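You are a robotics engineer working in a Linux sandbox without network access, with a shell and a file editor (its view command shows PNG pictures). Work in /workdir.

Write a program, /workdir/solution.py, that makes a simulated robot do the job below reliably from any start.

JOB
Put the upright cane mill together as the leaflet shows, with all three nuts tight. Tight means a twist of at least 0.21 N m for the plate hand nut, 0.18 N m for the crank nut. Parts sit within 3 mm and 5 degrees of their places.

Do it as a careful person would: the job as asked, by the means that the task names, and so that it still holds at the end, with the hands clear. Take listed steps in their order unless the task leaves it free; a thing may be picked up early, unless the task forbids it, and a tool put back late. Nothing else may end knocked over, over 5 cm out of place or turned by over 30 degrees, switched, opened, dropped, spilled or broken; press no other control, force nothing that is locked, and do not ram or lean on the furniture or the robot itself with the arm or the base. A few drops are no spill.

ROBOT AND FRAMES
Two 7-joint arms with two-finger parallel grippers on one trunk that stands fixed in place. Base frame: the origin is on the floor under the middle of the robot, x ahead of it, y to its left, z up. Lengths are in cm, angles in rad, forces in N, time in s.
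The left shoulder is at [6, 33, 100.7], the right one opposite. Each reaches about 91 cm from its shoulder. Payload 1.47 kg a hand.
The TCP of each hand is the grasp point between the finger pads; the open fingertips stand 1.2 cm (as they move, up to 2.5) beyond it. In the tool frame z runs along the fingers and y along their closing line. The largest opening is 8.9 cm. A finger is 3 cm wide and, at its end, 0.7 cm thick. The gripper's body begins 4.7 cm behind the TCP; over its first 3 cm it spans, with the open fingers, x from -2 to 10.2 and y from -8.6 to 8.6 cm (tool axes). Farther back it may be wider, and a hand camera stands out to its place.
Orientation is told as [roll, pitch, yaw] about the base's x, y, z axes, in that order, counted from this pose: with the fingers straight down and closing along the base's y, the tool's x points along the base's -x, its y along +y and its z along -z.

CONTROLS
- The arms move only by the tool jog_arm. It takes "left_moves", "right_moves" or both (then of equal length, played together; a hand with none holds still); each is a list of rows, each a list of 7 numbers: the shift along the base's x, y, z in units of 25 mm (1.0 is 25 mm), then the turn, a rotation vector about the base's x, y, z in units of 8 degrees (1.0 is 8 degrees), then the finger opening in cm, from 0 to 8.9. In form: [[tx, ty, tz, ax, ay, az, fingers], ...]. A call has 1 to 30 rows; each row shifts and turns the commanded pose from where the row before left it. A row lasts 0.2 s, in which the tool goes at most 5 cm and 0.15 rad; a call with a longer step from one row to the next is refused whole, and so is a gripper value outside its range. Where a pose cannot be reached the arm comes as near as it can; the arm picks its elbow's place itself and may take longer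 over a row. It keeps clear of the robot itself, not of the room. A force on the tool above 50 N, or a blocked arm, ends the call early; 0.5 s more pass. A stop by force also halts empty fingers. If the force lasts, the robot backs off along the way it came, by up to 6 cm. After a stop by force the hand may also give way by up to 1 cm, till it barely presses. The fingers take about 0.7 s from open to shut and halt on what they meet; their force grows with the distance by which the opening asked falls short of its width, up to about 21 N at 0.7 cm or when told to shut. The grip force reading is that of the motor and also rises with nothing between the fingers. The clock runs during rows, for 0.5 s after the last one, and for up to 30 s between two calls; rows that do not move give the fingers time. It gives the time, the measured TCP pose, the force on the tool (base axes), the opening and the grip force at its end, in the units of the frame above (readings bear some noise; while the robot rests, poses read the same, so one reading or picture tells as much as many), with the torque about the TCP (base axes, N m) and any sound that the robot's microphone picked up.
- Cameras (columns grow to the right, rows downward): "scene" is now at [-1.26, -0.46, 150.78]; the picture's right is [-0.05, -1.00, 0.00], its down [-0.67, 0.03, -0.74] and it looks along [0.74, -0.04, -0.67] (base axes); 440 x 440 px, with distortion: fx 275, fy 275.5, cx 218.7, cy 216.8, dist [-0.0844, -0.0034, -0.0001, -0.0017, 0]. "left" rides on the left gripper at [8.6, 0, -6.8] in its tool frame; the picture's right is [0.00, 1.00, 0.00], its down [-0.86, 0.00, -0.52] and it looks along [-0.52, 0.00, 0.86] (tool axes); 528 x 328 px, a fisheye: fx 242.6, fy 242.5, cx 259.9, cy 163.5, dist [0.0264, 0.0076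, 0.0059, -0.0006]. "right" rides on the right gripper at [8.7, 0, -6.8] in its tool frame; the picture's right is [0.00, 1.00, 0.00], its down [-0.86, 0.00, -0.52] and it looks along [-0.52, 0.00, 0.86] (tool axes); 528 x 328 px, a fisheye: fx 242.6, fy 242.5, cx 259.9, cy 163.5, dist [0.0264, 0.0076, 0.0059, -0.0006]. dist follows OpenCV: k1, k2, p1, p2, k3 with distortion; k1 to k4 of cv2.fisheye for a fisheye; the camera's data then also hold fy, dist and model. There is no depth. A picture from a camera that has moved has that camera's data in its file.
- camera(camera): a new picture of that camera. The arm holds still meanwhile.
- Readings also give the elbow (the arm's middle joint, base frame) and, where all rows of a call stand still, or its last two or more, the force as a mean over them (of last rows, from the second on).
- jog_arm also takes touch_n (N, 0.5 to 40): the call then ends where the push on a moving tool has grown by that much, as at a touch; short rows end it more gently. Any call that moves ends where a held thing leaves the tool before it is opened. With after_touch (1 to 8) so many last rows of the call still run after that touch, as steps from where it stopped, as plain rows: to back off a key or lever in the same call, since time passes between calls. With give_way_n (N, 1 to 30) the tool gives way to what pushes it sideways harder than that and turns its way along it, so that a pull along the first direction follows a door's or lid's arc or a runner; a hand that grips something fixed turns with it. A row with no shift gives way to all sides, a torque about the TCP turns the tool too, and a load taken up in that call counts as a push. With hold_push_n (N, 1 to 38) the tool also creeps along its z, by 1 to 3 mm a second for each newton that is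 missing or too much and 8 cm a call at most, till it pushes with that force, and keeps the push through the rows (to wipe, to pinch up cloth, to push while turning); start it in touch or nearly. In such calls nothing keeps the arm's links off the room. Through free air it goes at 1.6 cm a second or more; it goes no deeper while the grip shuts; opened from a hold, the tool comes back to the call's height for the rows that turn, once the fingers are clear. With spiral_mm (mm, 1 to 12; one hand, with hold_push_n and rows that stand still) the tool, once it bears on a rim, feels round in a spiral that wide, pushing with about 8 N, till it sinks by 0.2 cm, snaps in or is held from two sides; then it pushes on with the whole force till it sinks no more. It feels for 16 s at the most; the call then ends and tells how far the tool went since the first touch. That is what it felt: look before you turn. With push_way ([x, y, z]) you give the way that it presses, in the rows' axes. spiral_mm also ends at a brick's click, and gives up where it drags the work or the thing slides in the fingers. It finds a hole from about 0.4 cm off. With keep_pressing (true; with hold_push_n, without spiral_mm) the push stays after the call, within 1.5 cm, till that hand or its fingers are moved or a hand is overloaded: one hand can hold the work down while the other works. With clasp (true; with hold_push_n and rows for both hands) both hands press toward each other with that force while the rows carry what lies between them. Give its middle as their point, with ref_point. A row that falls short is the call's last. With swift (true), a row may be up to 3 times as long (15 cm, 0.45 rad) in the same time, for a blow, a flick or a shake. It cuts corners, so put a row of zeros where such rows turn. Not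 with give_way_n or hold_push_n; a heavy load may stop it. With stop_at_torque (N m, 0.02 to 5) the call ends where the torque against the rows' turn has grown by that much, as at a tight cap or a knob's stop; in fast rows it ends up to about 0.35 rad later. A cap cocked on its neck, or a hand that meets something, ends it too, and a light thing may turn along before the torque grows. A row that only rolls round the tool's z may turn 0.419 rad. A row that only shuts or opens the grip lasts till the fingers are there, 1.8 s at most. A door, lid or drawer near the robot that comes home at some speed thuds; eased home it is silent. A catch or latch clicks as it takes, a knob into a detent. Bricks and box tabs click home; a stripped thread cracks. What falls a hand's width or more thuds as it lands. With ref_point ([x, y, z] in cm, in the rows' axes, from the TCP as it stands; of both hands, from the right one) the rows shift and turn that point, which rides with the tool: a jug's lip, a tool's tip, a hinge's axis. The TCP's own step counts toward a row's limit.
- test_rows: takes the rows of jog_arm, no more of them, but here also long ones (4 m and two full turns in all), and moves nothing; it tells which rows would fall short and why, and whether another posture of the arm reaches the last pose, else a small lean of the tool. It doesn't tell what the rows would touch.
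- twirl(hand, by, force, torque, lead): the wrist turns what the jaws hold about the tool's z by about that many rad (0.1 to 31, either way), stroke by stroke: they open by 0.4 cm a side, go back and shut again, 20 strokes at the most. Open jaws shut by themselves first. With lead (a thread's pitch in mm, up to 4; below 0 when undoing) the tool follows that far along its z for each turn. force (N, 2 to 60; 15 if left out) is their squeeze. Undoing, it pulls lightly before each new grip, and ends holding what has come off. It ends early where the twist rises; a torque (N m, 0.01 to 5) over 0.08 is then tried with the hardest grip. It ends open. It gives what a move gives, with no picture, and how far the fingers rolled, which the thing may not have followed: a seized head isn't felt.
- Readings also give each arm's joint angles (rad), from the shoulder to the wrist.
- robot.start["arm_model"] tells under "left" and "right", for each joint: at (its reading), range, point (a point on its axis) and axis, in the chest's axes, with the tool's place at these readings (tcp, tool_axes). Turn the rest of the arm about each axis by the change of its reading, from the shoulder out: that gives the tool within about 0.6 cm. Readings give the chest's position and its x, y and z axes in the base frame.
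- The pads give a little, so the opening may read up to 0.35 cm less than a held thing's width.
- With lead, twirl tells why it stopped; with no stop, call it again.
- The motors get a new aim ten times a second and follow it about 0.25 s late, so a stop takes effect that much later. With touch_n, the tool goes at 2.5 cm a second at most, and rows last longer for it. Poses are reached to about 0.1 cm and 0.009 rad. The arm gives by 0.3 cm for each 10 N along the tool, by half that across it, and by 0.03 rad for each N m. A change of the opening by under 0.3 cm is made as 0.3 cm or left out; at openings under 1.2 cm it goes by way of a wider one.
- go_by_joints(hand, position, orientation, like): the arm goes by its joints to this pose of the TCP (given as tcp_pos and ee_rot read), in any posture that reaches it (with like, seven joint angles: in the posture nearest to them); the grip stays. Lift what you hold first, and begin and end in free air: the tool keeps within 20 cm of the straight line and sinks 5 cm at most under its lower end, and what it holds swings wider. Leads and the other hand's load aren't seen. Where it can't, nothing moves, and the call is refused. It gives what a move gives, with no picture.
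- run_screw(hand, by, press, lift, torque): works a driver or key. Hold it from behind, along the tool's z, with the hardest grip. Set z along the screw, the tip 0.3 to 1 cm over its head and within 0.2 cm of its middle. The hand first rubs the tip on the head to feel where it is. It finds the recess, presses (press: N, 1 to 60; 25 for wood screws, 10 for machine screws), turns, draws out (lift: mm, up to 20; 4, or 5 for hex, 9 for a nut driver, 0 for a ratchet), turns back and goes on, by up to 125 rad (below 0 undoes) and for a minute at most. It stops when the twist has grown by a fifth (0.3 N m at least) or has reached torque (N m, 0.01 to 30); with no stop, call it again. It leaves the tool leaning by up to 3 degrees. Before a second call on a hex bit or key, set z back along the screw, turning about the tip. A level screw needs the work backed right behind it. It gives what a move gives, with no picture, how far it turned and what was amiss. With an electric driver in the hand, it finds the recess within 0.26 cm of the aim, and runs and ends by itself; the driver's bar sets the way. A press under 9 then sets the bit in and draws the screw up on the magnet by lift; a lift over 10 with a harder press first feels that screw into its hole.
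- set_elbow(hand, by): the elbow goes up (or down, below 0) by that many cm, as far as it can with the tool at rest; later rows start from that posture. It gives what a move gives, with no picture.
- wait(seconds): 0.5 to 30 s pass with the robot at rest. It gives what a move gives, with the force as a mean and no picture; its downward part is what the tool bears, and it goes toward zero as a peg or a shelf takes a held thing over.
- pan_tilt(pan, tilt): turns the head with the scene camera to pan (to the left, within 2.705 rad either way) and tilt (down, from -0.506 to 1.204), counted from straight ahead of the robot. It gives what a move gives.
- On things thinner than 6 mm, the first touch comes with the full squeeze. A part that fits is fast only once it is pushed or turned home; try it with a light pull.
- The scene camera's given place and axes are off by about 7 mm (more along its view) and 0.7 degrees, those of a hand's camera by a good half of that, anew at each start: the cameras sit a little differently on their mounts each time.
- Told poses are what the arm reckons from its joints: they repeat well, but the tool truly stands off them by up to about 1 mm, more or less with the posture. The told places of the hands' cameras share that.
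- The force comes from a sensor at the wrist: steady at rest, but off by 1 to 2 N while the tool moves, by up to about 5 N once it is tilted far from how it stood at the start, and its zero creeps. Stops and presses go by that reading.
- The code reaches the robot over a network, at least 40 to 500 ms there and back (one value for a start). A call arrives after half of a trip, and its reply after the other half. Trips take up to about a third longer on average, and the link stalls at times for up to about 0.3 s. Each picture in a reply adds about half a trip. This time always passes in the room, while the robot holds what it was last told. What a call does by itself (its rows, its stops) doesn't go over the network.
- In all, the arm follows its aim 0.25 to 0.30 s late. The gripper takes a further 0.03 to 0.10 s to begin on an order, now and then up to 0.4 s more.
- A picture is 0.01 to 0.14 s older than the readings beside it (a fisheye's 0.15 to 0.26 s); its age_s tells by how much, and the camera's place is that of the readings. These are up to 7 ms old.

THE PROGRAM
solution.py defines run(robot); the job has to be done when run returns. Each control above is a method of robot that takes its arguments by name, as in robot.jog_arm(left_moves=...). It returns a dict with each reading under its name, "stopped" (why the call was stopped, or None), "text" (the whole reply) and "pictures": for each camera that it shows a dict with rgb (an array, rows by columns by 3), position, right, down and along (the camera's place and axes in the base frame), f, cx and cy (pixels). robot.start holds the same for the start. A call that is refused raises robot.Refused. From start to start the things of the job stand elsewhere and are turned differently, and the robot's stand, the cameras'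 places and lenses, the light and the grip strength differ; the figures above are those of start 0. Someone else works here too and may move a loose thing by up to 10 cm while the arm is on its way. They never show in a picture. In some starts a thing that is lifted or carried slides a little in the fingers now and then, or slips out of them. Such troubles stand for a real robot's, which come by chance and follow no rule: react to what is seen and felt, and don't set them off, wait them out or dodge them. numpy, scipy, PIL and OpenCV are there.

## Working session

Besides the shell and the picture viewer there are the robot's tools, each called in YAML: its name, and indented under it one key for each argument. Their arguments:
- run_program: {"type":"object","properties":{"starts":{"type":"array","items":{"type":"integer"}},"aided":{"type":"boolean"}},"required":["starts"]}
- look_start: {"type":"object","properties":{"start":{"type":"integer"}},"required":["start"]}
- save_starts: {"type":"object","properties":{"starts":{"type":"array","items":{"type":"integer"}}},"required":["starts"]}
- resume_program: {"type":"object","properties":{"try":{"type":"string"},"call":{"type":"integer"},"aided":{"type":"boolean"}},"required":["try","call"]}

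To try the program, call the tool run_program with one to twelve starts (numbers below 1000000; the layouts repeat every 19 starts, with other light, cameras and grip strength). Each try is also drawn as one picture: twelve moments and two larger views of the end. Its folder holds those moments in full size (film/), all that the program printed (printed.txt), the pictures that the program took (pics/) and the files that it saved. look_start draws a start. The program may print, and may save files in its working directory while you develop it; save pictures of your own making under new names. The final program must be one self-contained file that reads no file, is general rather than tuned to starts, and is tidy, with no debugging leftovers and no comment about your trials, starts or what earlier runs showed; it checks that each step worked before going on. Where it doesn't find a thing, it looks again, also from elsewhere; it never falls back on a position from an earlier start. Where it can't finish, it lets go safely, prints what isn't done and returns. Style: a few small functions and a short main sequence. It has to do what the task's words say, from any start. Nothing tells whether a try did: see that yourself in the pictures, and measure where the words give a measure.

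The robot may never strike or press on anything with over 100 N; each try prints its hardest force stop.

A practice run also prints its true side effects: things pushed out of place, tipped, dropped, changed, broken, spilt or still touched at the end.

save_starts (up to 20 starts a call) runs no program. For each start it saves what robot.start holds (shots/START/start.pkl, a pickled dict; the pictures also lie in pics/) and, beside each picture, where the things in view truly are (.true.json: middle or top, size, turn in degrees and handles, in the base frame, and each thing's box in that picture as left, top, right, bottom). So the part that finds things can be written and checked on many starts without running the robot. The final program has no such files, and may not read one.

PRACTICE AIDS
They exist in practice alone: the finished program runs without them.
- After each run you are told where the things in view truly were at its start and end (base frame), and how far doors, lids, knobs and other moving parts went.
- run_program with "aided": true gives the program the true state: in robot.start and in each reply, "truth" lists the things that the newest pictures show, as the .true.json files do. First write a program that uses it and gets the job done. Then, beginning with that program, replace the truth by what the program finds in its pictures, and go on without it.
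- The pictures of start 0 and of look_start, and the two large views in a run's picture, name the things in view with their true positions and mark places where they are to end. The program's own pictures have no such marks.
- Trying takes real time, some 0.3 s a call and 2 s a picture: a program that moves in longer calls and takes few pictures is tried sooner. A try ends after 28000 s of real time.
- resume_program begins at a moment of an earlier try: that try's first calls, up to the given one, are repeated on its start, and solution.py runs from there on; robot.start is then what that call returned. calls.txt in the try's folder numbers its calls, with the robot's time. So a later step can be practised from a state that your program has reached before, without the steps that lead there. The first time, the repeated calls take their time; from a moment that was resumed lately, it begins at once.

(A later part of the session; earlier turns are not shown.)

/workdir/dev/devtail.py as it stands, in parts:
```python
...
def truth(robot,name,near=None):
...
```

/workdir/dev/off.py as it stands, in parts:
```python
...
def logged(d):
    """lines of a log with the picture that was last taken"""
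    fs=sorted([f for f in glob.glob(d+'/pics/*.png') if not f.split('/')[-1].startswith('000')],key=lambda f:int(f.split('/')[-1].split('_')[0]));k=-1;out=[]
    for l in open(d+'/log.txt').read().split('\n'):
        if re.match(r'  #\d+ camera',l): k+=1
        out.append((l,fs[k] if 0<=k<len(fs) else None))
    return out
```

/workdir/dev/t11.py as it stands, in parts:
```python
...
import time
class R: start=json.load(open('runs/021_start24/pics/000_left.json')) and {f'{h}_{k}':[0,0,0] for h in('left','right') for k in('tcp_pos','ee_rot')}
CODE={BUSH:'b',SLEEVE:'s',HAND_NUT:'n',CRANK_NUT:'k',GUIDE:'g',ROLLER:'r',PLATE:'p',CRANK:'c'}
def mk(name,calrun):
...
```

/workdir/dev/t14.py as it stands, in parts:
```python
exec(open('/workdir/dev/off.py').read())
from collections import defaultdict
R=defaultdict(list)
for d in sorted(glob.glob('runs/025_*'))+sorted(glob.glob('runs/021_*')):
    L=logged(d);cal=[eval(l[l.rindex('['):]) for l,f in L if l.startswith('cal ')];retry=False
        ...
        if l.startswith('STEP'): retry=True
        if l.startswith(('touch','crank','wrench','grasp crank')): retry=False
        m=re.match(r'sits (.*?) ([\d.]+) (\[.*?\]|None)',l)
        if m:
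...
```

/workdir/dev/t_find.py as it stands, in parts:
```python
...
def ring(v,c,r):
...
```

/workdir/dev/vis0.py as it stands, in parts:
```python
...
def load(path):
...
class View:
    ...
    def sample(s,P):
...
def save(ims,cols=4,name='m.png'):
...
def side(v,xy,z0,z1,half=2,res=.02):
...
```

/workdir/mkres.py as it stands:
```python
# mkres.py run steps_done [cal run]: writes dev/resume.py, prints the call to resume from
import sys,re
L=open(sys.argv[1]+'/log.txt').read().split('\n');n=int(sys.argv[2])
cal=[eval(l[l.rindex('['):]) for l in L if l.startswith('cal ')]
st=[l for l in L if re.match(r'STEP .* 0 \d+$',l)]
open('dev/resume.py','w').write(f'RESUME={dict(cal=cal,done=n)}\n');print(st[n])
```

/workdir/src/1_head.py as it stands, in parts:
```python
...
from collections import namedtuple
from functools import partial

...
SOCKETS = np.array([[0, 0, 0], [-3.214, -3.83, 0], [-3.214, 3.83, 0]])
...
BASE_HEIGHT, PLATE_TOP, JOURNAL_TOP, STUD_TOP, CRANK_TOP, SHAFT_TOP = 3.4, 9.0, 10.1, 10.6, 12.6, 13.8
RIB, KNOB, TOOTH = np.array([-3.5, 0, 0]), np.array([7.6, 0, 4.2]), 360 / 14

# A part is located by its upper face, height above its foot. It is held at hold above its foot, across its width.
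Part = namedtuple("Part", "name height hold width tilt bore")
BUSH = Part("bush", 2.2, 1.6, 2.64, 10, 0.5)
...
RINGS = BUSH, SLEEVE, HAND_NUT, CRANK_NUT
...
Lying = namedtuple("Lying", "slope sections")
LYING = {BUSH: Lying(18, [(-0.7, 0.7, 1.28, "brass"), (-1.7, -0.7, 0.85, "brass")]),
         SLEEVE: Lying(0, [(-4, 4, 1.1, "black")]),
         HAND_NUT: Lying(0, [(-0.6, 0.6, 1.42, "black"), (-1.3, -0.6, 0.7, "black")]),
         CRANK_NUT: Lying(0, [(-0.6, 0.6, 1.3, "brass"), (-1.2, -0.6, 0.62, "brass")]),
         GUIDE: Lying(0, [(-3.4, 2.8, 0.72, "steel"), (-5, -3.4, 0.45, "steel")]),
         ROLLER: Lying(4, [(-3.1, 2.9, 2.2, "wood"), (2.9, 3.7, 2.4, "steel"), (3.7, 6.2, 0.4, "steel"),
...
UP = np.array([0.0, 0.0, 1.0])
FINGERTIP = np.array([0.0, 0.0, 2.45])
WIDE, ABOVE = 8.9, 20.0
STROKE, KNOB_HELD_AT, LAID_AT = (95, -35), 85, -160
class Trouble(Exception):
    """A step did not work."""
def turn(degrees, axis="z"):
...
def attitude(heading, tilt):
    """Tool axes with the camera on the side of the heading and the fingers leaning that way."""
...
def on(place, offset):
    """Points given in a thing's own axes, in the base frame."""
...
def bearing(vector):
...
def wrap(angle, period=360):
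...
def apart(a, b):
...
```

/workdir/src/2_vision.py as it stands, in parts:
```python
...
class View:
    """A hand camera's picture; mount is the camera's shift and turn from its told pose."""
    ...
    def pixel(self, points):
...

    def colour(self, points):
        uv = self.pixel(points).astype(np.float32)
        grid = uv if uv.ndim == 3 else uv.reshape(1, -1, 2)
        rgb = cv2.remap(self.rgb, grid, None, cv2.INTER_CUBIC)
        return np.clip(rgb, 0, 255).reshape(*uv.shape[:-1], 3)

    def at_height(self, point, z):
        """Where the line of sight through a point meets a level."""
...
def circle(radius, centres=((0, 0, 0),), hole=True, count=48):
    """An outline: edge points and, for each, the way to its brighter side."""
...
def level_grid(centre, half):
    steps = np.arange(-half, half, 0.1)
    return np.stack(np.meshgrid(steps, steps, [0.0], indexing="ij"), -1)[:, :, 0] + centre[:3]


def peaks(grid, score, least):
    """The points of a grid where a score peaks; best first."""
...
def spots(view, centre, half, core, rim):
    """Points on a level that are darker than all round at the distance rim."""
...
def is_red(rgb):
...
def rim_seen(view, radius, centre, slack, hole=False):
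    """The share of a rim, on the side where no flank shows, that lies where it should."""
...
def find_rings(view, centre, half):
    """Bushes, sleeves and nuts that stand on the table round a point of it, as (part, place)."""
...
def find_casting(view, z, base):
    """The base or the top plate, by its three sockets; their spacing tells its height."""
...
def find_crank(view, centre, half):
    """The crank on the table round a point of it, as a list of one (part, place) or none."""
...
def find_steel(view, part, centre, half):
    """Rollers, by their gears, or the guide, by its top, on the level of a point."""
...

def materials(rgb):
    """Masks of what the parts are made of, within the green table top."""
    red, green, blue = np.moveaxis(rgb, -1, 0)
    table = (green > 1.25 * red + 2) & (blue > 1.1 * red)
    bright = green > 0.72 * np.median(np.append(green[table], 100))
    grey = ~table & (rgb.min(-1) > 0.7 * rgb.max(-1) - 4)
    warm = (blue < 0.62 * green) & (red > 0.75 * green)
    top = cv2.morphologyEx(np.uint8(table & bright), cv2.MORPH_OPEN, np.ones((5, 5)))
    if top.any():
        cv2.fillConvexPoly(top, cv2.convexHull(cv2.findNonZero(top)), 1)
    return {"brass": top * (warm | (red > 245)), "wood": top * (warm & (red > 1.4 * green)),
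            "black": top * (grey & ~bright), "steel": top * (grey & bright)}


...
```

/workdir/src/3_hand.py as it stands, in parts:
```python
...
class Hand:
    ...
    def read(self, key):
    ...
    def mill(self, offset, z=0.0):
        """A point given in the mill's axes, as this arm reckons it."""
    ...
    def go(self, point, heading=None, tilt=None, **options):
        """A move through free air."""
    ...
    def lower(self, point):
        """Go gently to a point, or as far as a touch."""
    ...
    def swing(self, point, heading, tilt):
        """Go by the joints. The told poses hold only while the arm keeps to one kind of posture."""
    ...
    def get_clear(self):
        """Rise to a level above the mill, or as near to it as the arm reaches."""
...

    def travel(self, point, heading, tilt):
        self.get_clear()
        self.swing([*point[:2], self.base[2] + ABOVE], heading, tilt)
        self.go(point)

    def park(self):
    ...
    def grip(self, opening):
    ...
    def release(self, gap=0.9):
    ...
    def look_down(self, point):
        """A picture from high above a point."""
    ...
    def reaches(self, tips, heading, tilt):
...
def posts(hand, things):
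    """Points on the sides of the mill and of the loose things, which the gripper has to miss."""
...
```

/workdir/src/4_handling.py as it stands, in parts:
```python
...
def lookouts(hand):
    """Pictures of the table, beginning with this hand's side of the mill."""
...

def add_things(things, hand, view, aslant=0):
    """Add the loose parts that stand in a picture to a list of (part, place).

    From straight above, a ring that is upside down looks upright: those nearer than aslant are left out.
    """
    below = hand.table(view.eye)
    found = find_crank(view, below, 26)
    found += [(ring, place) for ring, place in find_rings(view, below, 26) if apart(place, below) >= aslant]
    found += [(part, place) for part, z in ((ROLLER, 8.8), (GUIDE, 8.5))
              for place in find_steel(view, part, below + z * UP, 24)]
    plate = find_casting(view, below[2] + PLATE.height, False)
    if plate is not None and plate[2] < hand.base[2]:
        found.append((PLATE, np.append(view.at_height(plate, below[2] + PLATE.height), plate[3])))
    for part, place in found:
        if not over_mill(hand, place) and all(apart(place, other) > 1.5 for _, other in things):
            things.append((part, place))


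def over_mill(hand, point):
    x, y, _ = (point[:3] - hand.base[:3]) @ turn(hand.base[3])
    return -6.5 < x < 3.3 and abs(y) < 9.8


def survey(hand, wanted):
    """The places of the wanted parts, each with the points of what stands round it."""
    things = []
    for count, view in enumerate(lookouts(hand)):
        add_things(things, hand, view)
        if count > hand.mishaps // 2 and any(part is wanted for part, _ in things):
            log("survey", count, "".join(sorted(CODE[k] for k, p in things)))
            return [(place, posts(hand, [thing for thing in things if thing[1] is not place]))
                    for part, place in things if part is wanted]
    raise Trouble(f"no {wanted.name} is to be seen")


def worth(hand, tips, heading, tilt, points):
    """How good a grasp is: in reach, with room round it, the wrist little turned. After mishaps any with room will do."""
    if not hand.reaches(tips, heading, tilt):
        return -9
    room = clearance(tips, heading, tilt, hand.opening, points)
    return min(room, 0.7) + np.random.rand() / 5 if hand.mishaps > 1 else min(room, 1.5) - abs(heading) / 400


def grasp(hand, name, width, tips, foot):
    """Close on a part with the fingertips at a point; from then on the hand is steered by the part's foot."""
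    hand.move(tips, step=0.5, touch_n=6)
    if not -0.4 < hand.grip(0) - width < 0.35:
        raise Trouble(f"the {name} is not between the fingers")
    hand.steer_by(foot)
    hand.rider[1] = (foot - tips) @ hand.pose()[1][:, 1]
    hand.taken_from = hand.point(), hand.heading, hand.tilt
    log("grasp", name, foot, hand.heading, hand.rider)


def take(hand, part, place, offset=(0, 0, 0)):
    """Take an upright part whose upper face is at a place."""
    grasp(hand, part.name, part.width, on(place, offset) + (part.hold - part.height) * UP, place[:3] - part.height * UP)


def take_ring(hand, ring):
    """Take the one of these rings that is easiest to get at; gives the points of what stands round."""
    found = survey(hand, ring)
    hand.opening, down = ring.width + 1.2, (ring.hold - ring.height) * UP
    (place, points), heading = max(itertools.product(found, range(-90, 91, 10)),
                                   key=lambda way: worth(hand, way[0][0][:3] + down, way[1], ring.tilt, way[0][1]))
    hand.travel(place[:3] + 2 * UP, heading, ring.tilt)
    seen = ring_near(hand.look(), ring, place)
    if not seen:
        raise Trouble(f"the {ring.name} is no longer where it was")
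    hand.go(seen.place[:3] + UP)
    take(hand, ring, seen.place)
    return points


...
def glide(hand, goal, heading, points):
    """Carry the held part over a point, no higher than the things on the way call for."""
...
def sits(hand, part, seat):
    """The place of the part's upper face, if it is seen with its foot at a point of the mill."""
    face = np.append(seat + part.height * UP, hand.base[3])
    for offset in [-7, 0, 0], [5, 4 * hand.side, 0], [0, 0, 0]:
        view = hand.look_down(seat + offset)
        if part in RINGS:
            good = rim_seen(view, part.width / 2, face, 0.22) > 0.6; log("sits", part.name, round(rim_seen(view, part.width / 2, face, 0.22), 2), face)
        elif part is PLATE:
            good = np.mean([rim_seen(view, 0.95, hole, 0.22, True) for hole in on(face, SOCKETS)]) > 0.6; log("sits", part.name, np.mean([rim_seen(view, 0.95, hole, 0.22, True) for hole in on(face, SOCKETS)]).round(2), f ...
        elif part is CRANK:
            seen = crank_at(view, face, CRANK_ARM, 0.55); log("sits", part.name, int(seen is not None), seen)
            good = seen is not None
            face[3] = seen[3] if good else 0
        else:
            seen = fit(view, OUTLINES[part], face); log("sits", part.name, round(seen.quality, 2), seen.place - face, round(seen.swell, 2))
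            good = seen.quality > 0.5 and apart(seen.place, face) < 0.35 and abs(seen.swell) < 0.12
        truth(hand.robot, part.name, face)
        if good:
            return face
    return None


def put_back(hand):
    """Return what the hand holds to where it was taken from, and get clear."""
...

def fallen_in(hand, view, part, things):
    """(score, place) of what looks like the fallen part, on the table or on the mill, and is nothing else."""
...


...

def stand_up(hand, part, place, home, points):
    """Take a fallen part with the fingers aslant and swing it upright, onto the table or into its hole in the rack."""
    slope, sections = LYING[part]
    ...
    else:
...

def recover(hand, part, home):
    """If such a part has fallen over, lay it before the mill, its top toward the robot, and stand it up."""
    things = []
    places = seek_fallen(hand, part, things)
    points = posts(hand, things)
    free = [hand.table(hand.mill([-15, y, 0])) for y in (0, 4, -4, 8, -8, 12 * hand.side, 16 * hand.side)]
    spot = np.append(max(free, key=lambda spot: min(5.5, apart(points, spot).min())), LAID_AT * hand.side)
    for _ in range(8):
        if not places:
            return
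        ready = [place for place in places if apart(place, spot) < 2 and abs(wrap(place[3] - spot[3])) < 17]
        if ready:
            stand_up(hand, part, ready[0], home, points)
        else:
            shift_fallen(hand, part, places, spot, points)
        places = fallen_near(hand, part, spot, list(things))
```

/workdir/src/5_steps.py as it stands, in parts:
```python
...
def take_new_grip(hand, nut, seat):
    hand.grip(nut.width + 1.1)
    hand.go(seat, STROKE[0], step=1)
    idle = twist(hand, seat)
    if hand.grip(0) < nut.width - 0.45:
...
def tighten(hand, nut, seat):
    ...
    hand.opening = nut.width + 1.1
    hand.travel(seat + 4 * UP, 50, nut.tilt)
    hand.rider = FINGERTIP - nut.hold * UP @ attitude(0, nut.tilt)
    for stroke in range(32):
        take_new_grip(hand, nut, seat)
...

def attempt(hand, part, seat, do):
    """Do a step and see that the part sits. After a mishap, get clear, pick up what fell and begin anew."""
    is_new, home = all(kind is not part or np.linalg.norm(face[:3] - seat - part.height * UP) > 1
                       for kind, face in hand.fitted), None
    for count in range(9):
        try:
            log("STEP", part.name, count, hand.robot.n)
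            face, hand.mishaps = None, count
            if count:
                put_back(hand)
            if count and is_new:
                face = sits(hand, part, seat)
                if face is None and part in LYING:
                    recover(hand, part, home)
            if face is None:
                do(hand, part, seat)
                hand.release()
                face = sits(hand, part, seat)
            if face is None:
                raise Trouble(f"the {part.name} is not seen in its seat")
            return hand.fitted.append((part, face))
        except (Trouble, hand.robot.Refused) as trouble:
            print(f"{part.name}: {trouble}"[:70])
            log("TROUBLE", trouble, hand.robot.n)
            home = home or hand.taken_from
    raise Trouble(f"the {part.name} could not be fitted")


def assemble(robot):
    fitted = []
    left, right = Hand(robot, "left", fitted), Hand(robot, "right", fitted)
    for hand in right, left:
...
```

```bash
cd /workdir && cp -r src dev/src_v3 && python3 - <<'EOF'
p='src/1_head.py';s=open(p).read()
s=s.replace("from functools import partial","from functools import cache, cached_property, partial")
s=s.replace("HAND_NUT: Lying(0,","HAND_NUT: Lying(20,").replace("CRANK_NUT: Lying(0,","CRANK_NUT: Lying(20,")
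a=s.index('Part = namedtuple');b=s.index('RINGS =')
s=s[:a]+'''Part = namedtuple("Part", "name number material height hold width tilt bore")
BUSH = Part("bush", 6, "brass", 2.2, 1.6, 2.64, 10, 0.5)
SLEEVE = Part("spacer sleeve", 2, "black", 8.0, 6.2, 2.2, 20, 0.445)
HAND_NUT = Part("plate hand nut", 2, "black", 1.9, 1.0, 3.0, 20, 0.41)
CRANK_NUT = Part("crank nut", 1, "brass", 1.7, 0.9, 2.66, 20, 0.31)
GUIDE = Part("cane guide", 1, "steel", 7.8, 5.4, 1.35, 14, None)
ROLLER = Part("roller", 3, "wood", 8.5, 9.3, 1.0, 20, None)
PLATE = Part("top plate", 1, "red", 1.0, 1.75, 1.0, 20, None)
CRANK = Part("crank", 1, "steel", 1.2, 0.7, 2.4, 20, None)
'''+s[b:]
s=s.replace("RIB, KNOB, TOOTH","LEDGES = -BASE_HEIGHT, -1.1, 0.0, 7.5, PLATE_TOP  # what a part can fall on: table, rack, base, gears, plate\nRIB, KNOB, TOOTH")
s=s.replace("WIDE, ABOVE = 8.9, 20.0","WIDE, ABOVE, ASLANT = 8.9, 20.0, 14.5")
open(p,'w').write(s)

p='src/2_vision.py';s=open(p).read()
s=s.replace('''    def colour(self, points):
        uv = self.pixel(points).astype(np.float32)
        grid = uv if uv.ndim == 3 else uv.reshape(1, -1, 2)
        rgb = cv2.remap(self.rgb, grid, None, cv2.INTER_CUBIC)
        return np.clip(rgb, 0, 255).reshape(*uv.shape[:-1], 3)
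''','''    def sample(self, image, points):
        uv = self.pixel(points).astype(np.float32)
        values = cv2.remap(image, uv if uv.ndim == 3 else uv.reshape(1, -1, 2), None, cv2.INTER_CUBIC)
        return values.reshape(uv.shape[:-1] + image.shape[2:])

    def colour(self, points):
        return self.sample(self.rgb, points).clip(0, 255)

    def shows(self, material, points):
        return self.sample(self.materials[material], points).clip(0, 1)

    @cached_property
    def materials(self):
        """Masks of what the parts are made of, within the green table top."""
        rgb = cv2.GaussianBlur(self.rgb, (0, 0), 0.6)
        red, green, blue = np.moveaxis(rgb, -1, 0)
        table = (green > 1.25 * red + 2) & (blue > 1.1 * red)
        light = green / np.median(np.append(green[table], 100))
        grey = ~table & (rgb.min(-1) > 0.7 * rgb.max(-1) - 4)
        warm = (blue < 0.65 * green) & (red > 0.75 * green)
        top = cv2.morphologyEx(np.uint8(table & (light > 0.7)), cv2.MORPH_OPEN, np.ones((5, 5)))
        if top.any():
            cv2.fillConvexPoly(top, cv2.convexHull(cv2.findNonZero(top)), 1)
        masks = {"brass": warm | (red > 245) & (blue < 235), "wood": warm & (red > 1.4 * green), "red": is_red(rgb),
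                 "black": grey & (light < 0.85), "steel": grey & (light > 0.72)}
        return {name: np.float32(mask * top) for name, mask in masks.items()}
''')
a=s.index('def materials(rgb):')
s=s[:a]+'''@cache
def silhouette(part, yaw):
    """Weights for the sections of a lying part, and for a margin round them."""
    along, across, _ = np.moveaxis(level_grid(0 * UP, min(7, part.height + 1)) @ turn(yaw), -1, 0)
    blocks = np.float32([(low < along) & (along <= high) & (abs(across) < radius + 0.1)
                         for low, high, radius, _ in LYING[part].sections])
    margin = cv2.dilate(blocks.sum(0), cv2.getStructuringElement(cv2.MORPH_ELLIPSE, (11, 11))) - blocks.sum(0)
    return blocks / blocks.sum(), margin / margin.sum()


def find_fallen(views, part, centre, half):
    """Where a part may lie on its side round a point of the ground, as (score, place); yaw is toward its top."""
    sections, scores = LYING[part].sections, []
    grid = level_grid(centre + sections[0][2] * UP, half)
    masks = [np.mean([view.shows(section[3], grid) for view in views], axis=0) for section in sections]
    for yaw in range(0, 360, 6):
        blocks, margin = silhouette(part, yaw)
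        scores.append(sum(cv2.filter2D(mask, -1, block) for mask, block in zip(masks, blocks))
                      - cv2.filter2D(masks[0], -1, margin))
    scored = np.dstack([grid, 6 * np.argmax(scores, axis=0), np.max(scores, axis=0)])
    return [(found[4], found[:4]) for found in peaks(scored, scored[..., 4], 0.55 if len(views) == 1 else 0.3)]
'''
s=s.replace("steps = np.arange(-half, half, 0.1)\n    return np.stack","steps = np.arange(-round(10 * half), round(10 * half) + 1) / 10\n    return np.stack")
open(p,'w').write(s)

p='src/3_hand.py';s=open(p).read()
s=s.replace('''    def travel(self, point, heading, tilt):
        self.get_clear()
        self.swing([*point[:2], self.base[2] + ABOVE], heading, tilt)
        self.go(point)
''','''    def travel(self, point, heading, tilt, wary=False):
        """Go to a point by way of the level above the mill; wary, it comes down feeling for a touch."""
        self.get_clear()
        self.swing([*point[:2], self.base[2] + ABOVE], heading, tilt)
        self.go(point, **({"step": 1, "touch_n": 6} if wary else {}))
''')
open(p,'w').write(s)

p='src/4_handling.py';s=open(p).read()
a=s.index('def add_things(');b=s.index('def worth(')
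s=s[:a]+'''def over_mill(hand, point):
    x, y, _ = (point[:3] - hand.base[:3]) @ turn(hand.base[3])
    return -6.5 < x < 3.3 and abs(y) < 9.8


class Stock:
    """The loose parts that have been seen standing, as (part, place), and from how far aside each was seen."""

    def __init__(self, hand):
        self.hand, self.things, self.sightings = hand, [], []

    def add(self, view):
        below = self.hand.table(view.eye)
        found = find_crank(view, below, 26) + find_rings(view, below, 26)
        found += [(part, place) for part, z in ((ROLLER, 8.8), (GUIDE, 8.5))
                  for place in find_steel(view, part, below + z * UP, 24)]
        plate = find_casting(view, below[2] + PLATE.height, False)
        if plate is not None and plate[2] < self.hand.base[2]:
            found.append((PLATE, np.append(view.at_height(plate, below[2] + PLATE.height), plate[3])))
        for part, place in found:
            self.sightings.append((part, place, apart(place, below)))
            if not over_mill(self.hand, place) and all(kind is not part or apart(place, other) > 1.5
                                                       for kind, other in self.things):
                self.things.append((part, place))

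    def sure(self, aslant=0):
        """Those on whose place two pictures agree. A ring on its head looks upright unless it is seen aslant."""
        asides = [[aside for kind, seen, aside in self.sightings if kind is part and apart(seen, place) < 0.5]
                  for part, place in self.things]
        return [thing for thing, aside in zip(self.things, asides) if len(aside) > 1 and max(aside) > aslant]


def survey(hand, wanted):
    """The places of the wanted parts, each with the points of what stands round it."""
    stock = Stock(hand)
    for count, view in enumerate(lookouts(hand)):
        stock.add(view)
        if count > hand.mishaps // 2 and any(part is wanted for part, _ in stock.sure()):
            break
    log("survey", count, "".join(sorted(CODE[k] for k, p in stock.sure())), "".join(sorted(CODE[k] for k, p in stock.things)))
    for things in stock.sure(), stock.things:
        found = [(place, posts(hand, [thing for thing in stock.things if apart(thing[1], place) > 1.5]))
                 for part, place in things if part is wanted]
        if found:
            return found
    raise Trouble(f"no {wanted.name} is to be seen")


'''+s[b:]
s=s.replace('''def grasp(hand, name, width, tips, foot):''','''def grasp(hand, name, width, tips, foot, slack=0.4):''').replace("if not -0.4 < hand.grip(0) - width < 0.35:","if abs(hand.grip(0) - width) > slack:")
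s=s.replace('''    hand.travel(place[:3] + 2 * UP, heading, ring.tilt)''','''    hand.travel(place[:3] + 2 * UP, heading, ring.tilt, worth(hand, place[:3], heading, ring.tilt, points) < 0.5)''')
a=s.index('        if part in RINGS:\n            good');b=s.index('        elif part is CRANK:\n            seen = crank_at')
s=s[:a]+'''        if part in (*RINGS, PLATE):
            centres, rim, inner = (on(face, SOCKETS), 0.95, 1.45) if part is PLATE else ([face[:3]], part.width / 2, 0.85)
            good = (np.mean([rim_seen(view, rim, centre, 0.22, part is PLATE) for centre in centres]) > 0.45
                    and view.shows(part.material, circle(inner, centres)[0]).mean() > 0.6)
            log("sits", part.name, np.mean([rim_seen(view, rim, centre, 0.22, part is PLATE) for centre in centres]).round(2), face, view.shows(part.material, circle(inner, centres)[0]).mean().round(2))
'''+s[b:]
a=s.index('def fallen_in(');b=s.index('def stand_up(')
s=s[:a]+'''def strays(hand, view, hints, known):
    """Those (score, place) that are in reach, and not in line with a known thing."""
    points = [(point, 2.6 if kind is ROLLER else 1.6) for kind, place in known + hand.fitted if kind is not PLATE
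              for point in on(place, np.linspace(0 * UP, KNOB if kind is CRANK else -kind.height * UP, 6))]
    return [(score, place) for score, place in hints if apart(place, hand.base) < 55 and hand.reaches(place[:3], 0, 31)
            and all(apart(view.at_height(place, point[2]), point) > radius for point, radius in points)]


def fallen_near(hand, part, point, known):
    """The places, one for each way it can be taken, of the part that lies or stands on its head near a point."""
    views, stock = [hand.look_down(point[:3] + [-abs(y) / 4, y, 0]) for y in (15 * hand.side, -10 * hand.side, 0)], Stock(hand)
    for view in views:
        stock.add(view)
    grounds = [np.array([*point[:2], hand.base[2] + z]) for z in LEDGES]
    ground = max(grounds, key=lambda ground: max([score for score, place in find_fallen(views, part, ground, 10)
                                                  if apart(place, point) < 4], default=0))
    log("near", point, ground[2], [(round(float(s), 2), p.round(1).tolist()) for s, p in strays(hand, view, find_fallen([view], part, ground, 10), known + stock.sure())[:2]]); truth(hand.robot, part.name, point)
    for _, place in strays(hand, view, find_fallen([view], part, ground, 10), known + stock.sure()):
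        if apart(place, point) < 4:
            return ring_ways(view, part, place) if part in RINGS else [place]
    return []


def ring_ways(view, ring, place):
    """A sleeve has no top. Where a short ring's bore shows, it stands on its head or leans toward that side."""
    if ring is SLEEVE:
        return [place, place + [0, 0, 0, 180]]
    bores = [spot for spot in spots(view, place, 2.5, 0.4, 0.7) if apart(spot, place) < 1]
    if not bores:
        return [place]
    grid = level_grid(place, 2)
    middle = np.average(grid, (0, 1), 1e-9 + view.shows(ring.material, grid) * (apart(grid, place) < 1.9))
    log("bore", bores[0] - middle)
    yaws = range(0, 360, 20) if apart(bores[0], middle) < 0.25 else [bearing(bores[0] - middle)]
    return [np.append(middle, yaw) for yaw in yaws]


def seek_fallen(hand, part, stock):
    """Unless all parts of this kind are accounted for, search all round for the fallen one."""
    views, tried = [], []
    for view in lookouts(hand):
        views.append(view)
        stock.add(view)
        if sum(kind is part for kind, _ in stock.sure(ASLANT) + hand.fitted) >= part.number and hand.mishaps < 4:
            log("all there", len(views))
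            return []
    deck = hand.base[2] + PLATE_TOP * any(kind is PLATE for kind, _ in hand.fitted)
    hints = [(score, place) for view in views for z in (hand.table(view.eye)[2], deck) for score, place
             in strays(hand, view, find_fallen([view], part, np.append(view.eye[:2], z), 20), stock.sure(ASLANT))]
    log("hints", [(round(float(s), 2), p.round().tolist()) for s, p in sorted(hints, key=lambda h: -h[0])[:4]])
    for _, hint in sorted(hints, key=lambda hint: -hint[0]):
        if len(tried) < 4 and all(apart(hint, other) > 3 for other in tried):
            tried.append(hint)
            places = fallen_near(hand, part, hint, stock.sure(ASLANT))
            if places:
                return places
    return []


def shift_fallen(hand, part, places, spot, points):
    """Take a fallen part from above, across its axis or, if it is short, along it, and lay it down at a place."""
    low, high, radius, _ = LYING[part].sections[0]
    hand.opening, skews = 2 * radius + 1.3, {0: 0, -20: 0.8, 20: 0.8, 90: 0.6 if part.height < 3 else 9}
    ways = [(on(place, [along, 0, max(0.6 - radius, -0.9)]), wrap(place[3] + skew + back), tilt,
             cost + abs(along) / 10 + abs(tilt) / 100, place) for place, along, (skew, cost), back, tilt
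            in itertools.product(places, (0, low / 2, high / 2), skews.items(), (0, 180), (20, 0, -20))]
    tips, heading, tilt, _, place = max((way for way in ways if abs(way[1] + 20 * hand.side) < 115),
                                        key=lambda way: worth(hand, *way[:3], points) - way[3])
    log("shift", tips, heading, tilt, worth(hand, tips, heading, tilt, points))
    hand.travel(tips + (radius + 2.5) * UP, heading, tilt, wary=True)
    grasp(hand, part.name, 2 * radius, tips, place[:3] - radius * UP, slack=1.1)
    askew = 180 if len(places) > 1 else 90 * round((place[3] - heading) / 90)
    glide(hand, spot, wrap(spot[3] - askew + 45 * hand.side) - 45 * hand.side, points)
    hand.lower(spot[:3] - 1.5 * UP)
    hand.release(1.6)


'''+s[b:]
a=s.index('def recover(')
s=s[:a]+'''def recover(hand, part, home):
    """If such a part has fallen over, lay it before the mill, its top toward the robot, and stand it up."""
    stock = Stock(hand)
    places = seek_fallen(hand, part, stock)
    if not places:
        return
    points = posts(hand, [thing for thing in stock.things if apart(thing[1], places[0]) > 1.5])
    free = [hand.table(hand.mill([-15, y, 0])) for y in (0, 4, -4, 8, -8, 12 * hand.side, 16 * hand.side)]
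    spot = np.append(max(free, key=lambda spot: min(5.5, apart(points, spot).min())), LAID_AT * hand.side)
    for _ in range(8):
        ready = [place for place in places if apart(place, spot) < 2 and abs(wrap(place[3] - spot[3])) < 17]
        if ready:
            stand_up(hand, part, ready[0], home, points)
        else:
            shift_fallen(hand, part, places, spot, points)
        places = fallen_near(hand, part, spot, [])
        if not places:
            return
'''
open(p,'w').write(s)

p='src/5_steps.py';s=open(p).read()
s=s.replace('''    hand.grip(nut.width + 1.1)
    hand.go(seat, STROKE[0], step=1)''','''    hand.grip(nut.width + 1.1)
    hand.rider = FINGERTIP - nut.hold * UP @ attitude(0, nut.tilt)
    hand.go(seat, STROKE[0], step=1)''')
s=s.replace('''    hand.travel(seat + 4 * UP, 50, nut.tilt)
    hand.rider = FINGERTIP - nut.hold * UP @ attitude(0, nut.tilt)
''','''    hand.travel(seat + 4 * UP, 50, nut.tilt)
''')
a=s.index('def attempt(');b=s.index('def assemble(')
s=s[:a]+'''def attempt(hand, part, seat, do):
    """Do a step and see that the part sits. After a mishap, get clear, pick up what fell and begin anew."""
    others = [(kind, face) for kind, face in hand.fitted
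              if kind is not part or np.linalg.norm(face[:3] - seat - part.height * UP) > 1]
    is_new, home = len(others) == len(hand.fitted), None
    for mishaps in range(10):
        try:
            log("STEP", part.name, mishaps, hand.robot.n)
            face, hand.mishaps = None, mishaps
            if mishaps:
                put_back(hand)
            if mishaps and is_new:
                face = sits(hand, part, seat)
                if face is None and part in LYING:
                    recover(hand, part, home)
            if face is None:
                do(hand, part, seat)
                hand.release()
                face = sits(hand, part, seat)
            if face is None:
                raise Trouble(f"the {part.name} is not seen in its seat")
            hand.fitted[:] = [*others, (part, face)]
            return
        except (Trouble, hand.robot.Refused) as trouble:
            print(f"{part.name}: {trouble}"[:45])
            log("TROUBLE", trouble, hand.robot.n)
            home = home or hand.taken_from
    raise Trouble(f"the {part.name} could not be fitted")


'''+s[b:]
open(p,'w').write(s)
EOF
python3 -c "
import pickle;d=pickle.load(open('shots/0/start.pkl','rb'))
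for h in('left','right'):
  m=d['arm_model'][h];print([j['range'] for j in m['joints']] if 'joints' in m else m.keys())
import numpy,sys;print(numpy.__version__,sys.version)"
cat > dev/t15.py <<'EOF'
__name__='x';exec(open('/workdir/dev/t11.py').read())
from collections import defaultdict,Counter
Q=defaultdict(list)
for d in sorted(glob.glob('runs/025_*'))+sorted(glob.glob('runs/021_*')):
    L=logged(d);cal=[eval(l[l.rindex('['):]) for l,f in L if l.startswith('cal ')];retry=False
    for l,f in L:
        if l.startswith('STEP'): retry=True
        if l.startswith(('touch','crank','wrench','grasp crank')): retry=False
        m=re.match(r'sits (.*?) ([\d.]+) (\[.*?\]|None)',l)
        r=[r for r in (*RINGS,PLATE) if m and r.name==m[1]]
        if r:
            r=r[0];v=View(load(f),np.array(cal[r is PLATE][4:]));face=np.array(m[3][1:-1].split(),float)
            Q[m[1],not retry].append('%d'%(9.9*v.shows(r.material,circle(1.45,on(face,SOCKETS))[0] if r is PLATE else circle(.85,[face[:3]])[0]).mean()))
for k in sorted(Q): print(k,' '.join(f'{a}x{n}' if n>1 else a for a,n in sorted(Counter(Q[k]).items())))
for run,cal,part in ('025_start41','025_start41',CRANK_NUT),('023_start24','021_start24',CRANK_NUT),('023_start24','021_start24',HAND_NUT),('025_start37','025_start37',BUSH),('025_start41','025_start41',BUSH),('025_start41','025_start41',SLEEVE):
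    h=mk('right','runs/'+cal);L=logged('runs/'+run);print(run,part.name)
    for i,(l,f) in enumerate(L):
        if l.startswith('near') and 'right' in f:
            p=np.array(re.match(r'near \[(.*?)\]',l)[1].split(),float);fs=list(dict.fromkeys(f for l,f in L[:i+1]))[-2:]
            vs=[View(load(f),h.mount) for f in fs]
            top=[x for x in find_fallen(vs[1:],part,h.table(p),10) if apart(x[1],p)<2]
            if not top: continue
            sc=[max([s for s,q in find_fallen(vs,part,np.array([*p[:2],h.base[2]+z]),10) if apart(q,p)<4],default=0) for z in LEDGES]
            log=lambda *a:print(*a,end=' ')
            w=ring_ways(vs[1],part,top[0][1])
            print(f[-14:-10],np.array(sc),round(top[0][0],2),top[0][1],len(w),w[0][3].round())
EOF
python3 dev/t15.py
```

```text
dict_keys(['at', 'range', 'point', 'axis', 'slides', 'tcp', 'tool_axes'])
dict_keys(['at', 'range', 'point', 'axis', 'slides', 'tcp', 'tool_axes'])
2.3.5 3.13.15 (main, Aug  5 2026, 12:25:43) [GCC 15.3.0]
('bush', False) 0x72
('bush', True) 7x3 8x3 9x33
('crank nut', False) 0x24
('plate hand nut', False) 0 1x2
('plate hand nut', True) 9x9
('spacer sleeve', False) 0x12 1
('spacer sleeve', True) 8x13 9
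('top plate', False) 0x3
('top plate', True) 9x9
025_start41 crank nut
1296 [0.73 0.51 0.35 0.   0.  ] 0.76 [ 62.27 -28.33  75.3  114.  ] 1 114.0
bore [-0.21  0.25 -0.  ] 1346 [0.71 0.38 0.32 0.   0.  ] 0.71 [ 61.98 -29.66  75.3  300.  ] 1 131.0
bore [-0.35 -0.1  -0.  ] 1361 [0.68 0.48 0.36 0.   0.  ] 0.68 [ 55.89   0.99  75.3  132.  ] 1 -164.0
bore [ 0.12 -0.41 -0.  ] 1377 [0.64 0.48 0.35 0.   0.  ] 0.72 [ 56.09   0.99  75.3  294.  ] 1 -73.0
bore [ 0.15 -0.35 -0.  ] 1448 [0.64 0.48 0.36 0.   0.  ] 0.69 [56.08  1.22 75.3  60.  ] 1 -67.0
bore [ 0.16 -0.32 -0.  ] 1608 [0.64 0.47 0.35 0.   0.  ] 0.7 [ 56.1    0.94  75.3  294.  ] 1 -63.0
bore [ 0.08 -0.37 -0.  ] 1756 [0.64 0.49 0.35 0.   0.  ] 0.71 [56.04  1.2  75.3  66.  ] 1 -78.0
bore [ 0.11 -0.29 -0.  ] 1833 [0.65 0.47 0.35 0.   0.  ] 0.7 [ 56.03   0.98  75.3  282.  ] 1 -70.0
023_start24 crank nut
bore [ 0.12  0.44 -0.  ] /488 [0.65 0.46 0.33 0.31 0.  ] 0.64 [52.92 10.19 75.25 30.  ] 1 74.0
bore [ 0.2   0.42 -0.  ] /505 [0.34 0.36 0.36 0.   0.  ] 0.69 [55.29  4.81 75.25 12.  ] 1 65.0
bore [ 0.16  0.49 -0.  ] /522 [0.64 0.44 0.33 0.31 0.  ] 0.68 [55.29  4.81 75.25  0.  ] 1 72.0
/539 [0.62 0.52 0.37 0.31 0.  ] 0.75 [ 56.09   5.21  75.25 330.  ] 1 330.0
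/557 [0.71 0.49 0.39 0.   0.  ] 0.83 [ 55.49   5.01  75.25 162.  ] 1 162.0
bore [ 0.09  0.24 -0.  ] /574 [0.69 0.56 0.44 0.   0.  ] 0.65 [ 55.89   5.31  75.25 210.  ] 1 69.0
023_start24 plate hand nut
/420 [0.75 0.37 0.37 0.   0.  ] 0.8 [ 50.56 -16.22  75.37 168.  ] 1 168.0
/435 [0.39 0.34 0.32 0.   0.  ] 0.77 [ 55.61  -6.89  75.37 168.  ] 1 168.0
bore [0.05 0.16 0.  ] /454 [0.69 0.51 0.4  0.35 0.35] 0.65 [ 55.41  -6.89  75.37 342.  ] 18 0.0
025_start37 bush
/217 [0.44 0.48 0.49 0.41 0.43] 0.55 [ 69.22  13.    75.29 264.  ] 1 264.0
/265 [0.46 0.49 0.49 0.4  0.42] 0.56 [ 69.28  12.93  75.29 264.  ] 1 264.0
/312 [0.45 0.48 0.48 0.42 0.43] 0.55 [ 69.19  12.92  75.29 264.  ] 1 264.0
/405 [0.46 0.48 0.49 0.41 0.43] 0.55 [69.02 13.94 75.29 90.  ] 1 90.0
025_start41 bush
1296 [0.66 0.5  0.32 0.   0.  ] 0.58 [ 62.17 -28.23  75.28  90.  ] 1 90.0
bore [-0.22  0.25 -0.  ] 1346 [0.71 0.38 0.   0.   0.  ] 0.75 [ 61.98 -29.96  75.28 270.  ] 1 131.0
bore [-0.35 -0.1  -0.  ] 1361 [0.8  0.5  0.37 0.   0.  ] 0.78 [ 55.49   0.99  75.28 180.  ] 1 -164.0
bore [ 0.12 -0.41 -0.  ] 1377 [0.76 0.5  0.38 0.   0.  ] 0.79 [ 56.19   0.69  75.28 288.  ] 1 -74.0
bore [ 0.14 -0.35 -0.  ] 1448 [0.76 0.51 0.38 0.   0.  ] 0.77 [ 55.58   1.02  75.28 180.  ] 1 -68.0
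bore [ 0.16 -0.32 -0.  ] 1608 [0.76 0.5  0.37 0.   0.  ] 0.77 [ 56.2    0.64  75.28 294.  ] 1 -63.0
bore [ 0.07 -0.37 -0.  ] 1756 [0.76 0.51 0.38 0.   0.  ] 0.78 [ 56.24   0.7   75.28 294.  ] 1 -79.0
bore [ 0.11 -0.3  -0.  ] 1833 [0.77 0.5  0.37 0.   0.  ] 0.78 [ 56.13   0.68  75.28 288.  ] 1 -70.0
025_start41 spacer sleeve
/534 [0.45 0.68 0.72 0.   0.  ] 0.66 [68.16  9.55 75.1  66.  ] 2 66.0
/582 [0.46 0.68 0.7  0.   0.  ] 0.66 [68.22  9.67 75.1  66.  ] 2 66.0
/631 [0.47 0.7  0.71 0.   0.  ] 0.66 [68.2   9.64 75.1  66.  ] 2 66.0
/678 [0.47 0.7  0.71 0.   0.  ] 0.66 [68.21  9.6  75.1  66.  ] 2 66.0
```

```bash
cd /workdir && python3 -c "
import pickle;d=pickle.load(open('shots/0/start.pkl','rb'))
print(d['arm_model']['left']['range'],d['arm_model']['right']['range'])"; cat > dev/t9.py <<'EOF'
__name__='x';exec(open('/workdir/dev/t11.py').read())
ims=[]
for f,cal,c in [('023_start24/pics/488_right','021_start24',[53,10.4,75.25]),('023_start24/pics/522_right','021_start24',[55.4,5,75.25]),('025_start41/pics/1346_right','025_start41',[62,-29.6,75.3]),('025_start41/pics/1361_right','025_start41',[56,1,75.3]),('025_start41/pics/1377_right','025_start41',[56,1,75.3]),('023_start24/pics/539_right','021_start24',[56,5,75.25])]:
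    h=mk('right','runs/'+cal);v=View(load(f'runs/{f}.png'),h.mount);g=level_grid(np.array(c),2.5)
    for im in [v.colour(g),np.dstack([v.shows('brass',g)*255.]*3)]:
        ims.append(cv2.resize(im[::-1,::-1].astype(np.float32),(204,204),interpolation=cv2.INTER_NEAREST))
save(ims,6)
EOF
python3 dev/t9.py
```

```text
[[-3.05433, 3.05433], [-2.02458, 2.05949], [-3.05433, 3.05433], [-0.05236, 3.15905], [-3.05433, 3.05433], [-1.65806, 3.10669], [-3.05433, 3.05433]] [[-3.05433, 3.05433], [-2.02458, 2.05949], [-3.05433, 3.05433], [-0.05236, 3.15905], [-3.05433, 3.05433], [-1.65806, 3.10669], [-3.05433, 3.05433]]
```

View /workdir/m.png

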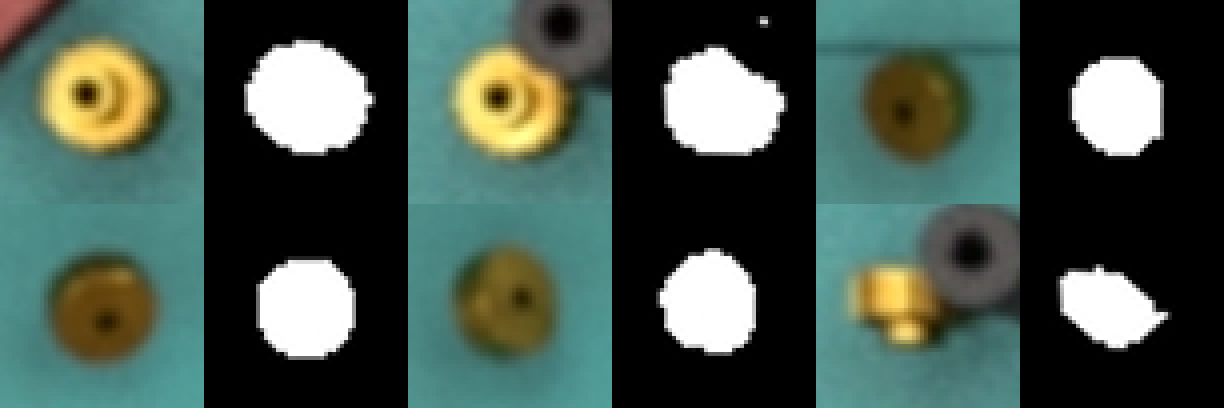

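```bash
cd /workdir && python3 - <<'EOF'
p='dev/off.py';s=open(p).read()
s=s.replace(";k=-1;out=[]",";out=[];k=len(fs)-len(re.findall(r'  #\\d+ camera',open(d+'/log.txt').read()))-1")
open(p,'w').write(s)
p='src/2_vision.py';s=open(p).read()
s=s.replace("warm = (blue < 0.65 * green) & (red > 0.75 * green)","warm = (blue < 0.65 * green) & (red > 0.55 * green)").replace("0.55 if len(views) == 1","0.6 if len(views) == 1")
open(p,'w').write(s)
p='src/4_handling.py';s=open(p).read()
s=s.replace("apart(bores[0], middle) < 0.25","apart(bores[0], middle) < 0.22")
s=s.replace('''    ground = max(grounds, key=lambda ground: max([score for score, place in find_fallen(views, part, ground, 10)
                                                  if apart(place, point) < 4], default=0))''','''    ground = max(grounds, key=lambda ground: max([score for score, place in find_fallen(views, part, ground, 10)
                                                  if apart(place, point) < 4], default=0) - ground[2] / 200)''')
open(p,'w').write(s)
EOF
sed -i "s/,('025_start41','025_start41',BUSH)//" dev/t15.py; python3 dev/t15.py | cut -c1-120; python3 mkres.py runs/025_start32 14
```

```text
('bush', False) 0x72
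('bush', True) 7x3 8x3 9x33
('crank nut', False) 0x24
('plate hand nut', False) 0 1x2
('plate hand nut', True) 9x9
('spacer sleeve', False) 0x12 1
('spacer sleeve', True) 8x13 9
('top plate', False) 0x3
('top plate', True) 9x9
025_start41 crank nut
1296 [0.73 0.51 0.35 0.   0.  ] 0.76 [ 62.27 -28.33  75.3  114.  ] 1 114.0
bore [-0.25  0.32 -0.  ] 1346 [0.7  0.42 0.33 0.   0.  ] 0.68 [ 61.98 -29.66  75.3  258.  ] 1 128.0
bore [-0.35 -0.1  -0.  ] 1361 [0.68 0.48 0.36 0.   0.  ] 0.68 [ 55.89   0.99  75.3  132.  ] 1 -164.0
bore [ 0.13 -0.42 -0.  ] 1377 [0.64 0.48 0.35 0.   0.  ] 0.71 [ 56.09   0.99  75.3  294.  ] 1 -73.0
bore [ 0.14 -0.37 -0.  ] 1448 [0.64 0.48 0.36 0.   0.  ] 0.68 [ 55.98   1.12  75.3  150.  ] 1 -69.0
bore [ 0.15 -0.34 -0.  ] 1608 [0.65 0.47 0.35 0.   0.  ] 0.69 [ 56.1    0.94  75.3  294.  ] 1 -66.0
bore [ 0.07 -0.38 -0.  ] 1756 [0.64 0.48 0.35 0.   0.  ] 0.7 [56.04  1.2  75.3  66.  ] 1 -80.0
bore [ 0.1 -0.3 -0. ] 1833 [0.65 0.47 0.35 0.   0.  ] 0.7 [ 56.03   0.98  75.3  276.  ] 1 -71.0
023_start24 crank nut
bore [ 0.08 -0.03 -0.  ] /491 [0.64 0.45 0.33 0.32 0.  ] 0.68 [ 53.22  10.59  75.25 156.  ] 18 0.0
bore [ 0.14  0.   -0.  ] /508 [0.66 0.46 0.33 0.31 0.  ] 0.68 [ 55.59   5.01  75.25 156.  ] 18 0.0
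bore [ 0.1   0.06 -0.  ] /525 [0.65 0.46 0.34 0.31 0.  ] 0.68 [ 55.49   5.01  75.25 162.  ] 18 0.0
/542 [0.76 0.57 0.43 0.   0.  ] 0.8 [56.29  5.11 75.25  6.  ] 1 6.0
/560 [0.82 0.51 0.4  0.   0.  ] 0.82 [ 55.59   5.01  75.25 156.  ] 1 156.0
bore [ 0.01  0.02 -0.  ] /577 [0.64 0.51 0.38 0.31 0.  ] 0.67 [ 55.79   5.21  75.25 192.  ] 18 0.0
023_start24 plate hand nut
bore [ 0.15 -0.04  0.  ] /388 [0.4  0.51 0.54 0.34 0.31] 0.7 [ 56.9    1.31  75.37 102.  ] 18 0.0
/423 [0.79 0.52 0.38 0.   0.  ] 0.78 [ 50.66 -16.22  75.37 156.  ] 1 156.0
/439 [0.76 0.54 0.39 0.37 0.36] 0.75 [ 55.61  -6.99  75.37 168.  ] 1 168.0
bore [0.15 0.02 0.  ] /457 [0.65 0.53 0.39 0.45 0.48] 0.66 [55.41 -6.99 75.37 12.  ] 18 0.0
025_start37 bush
025_start41 spacer sleeve
/534 [0.45 0.68 0.72 0.   0.  ] 0.66 [68.16  9.55 75.1  66.  ] 2 66.0
/582 [0.46 0.68 0.7  0.   0.  ] 0.66 [68.22  9.67 75.1  66.  ] 2 66.0
/631 [0.47 0.7  0.71 0.   0.  ] 0.66 [68.2   9.64 75.1  66.  ] 2 66.0
/678 [0.47 0.7  0.71 0.   0.  ] 0.66 [68.21  9.6  75.1  66.  ] 2 66.0
STEP plate hand nut 0 461
```

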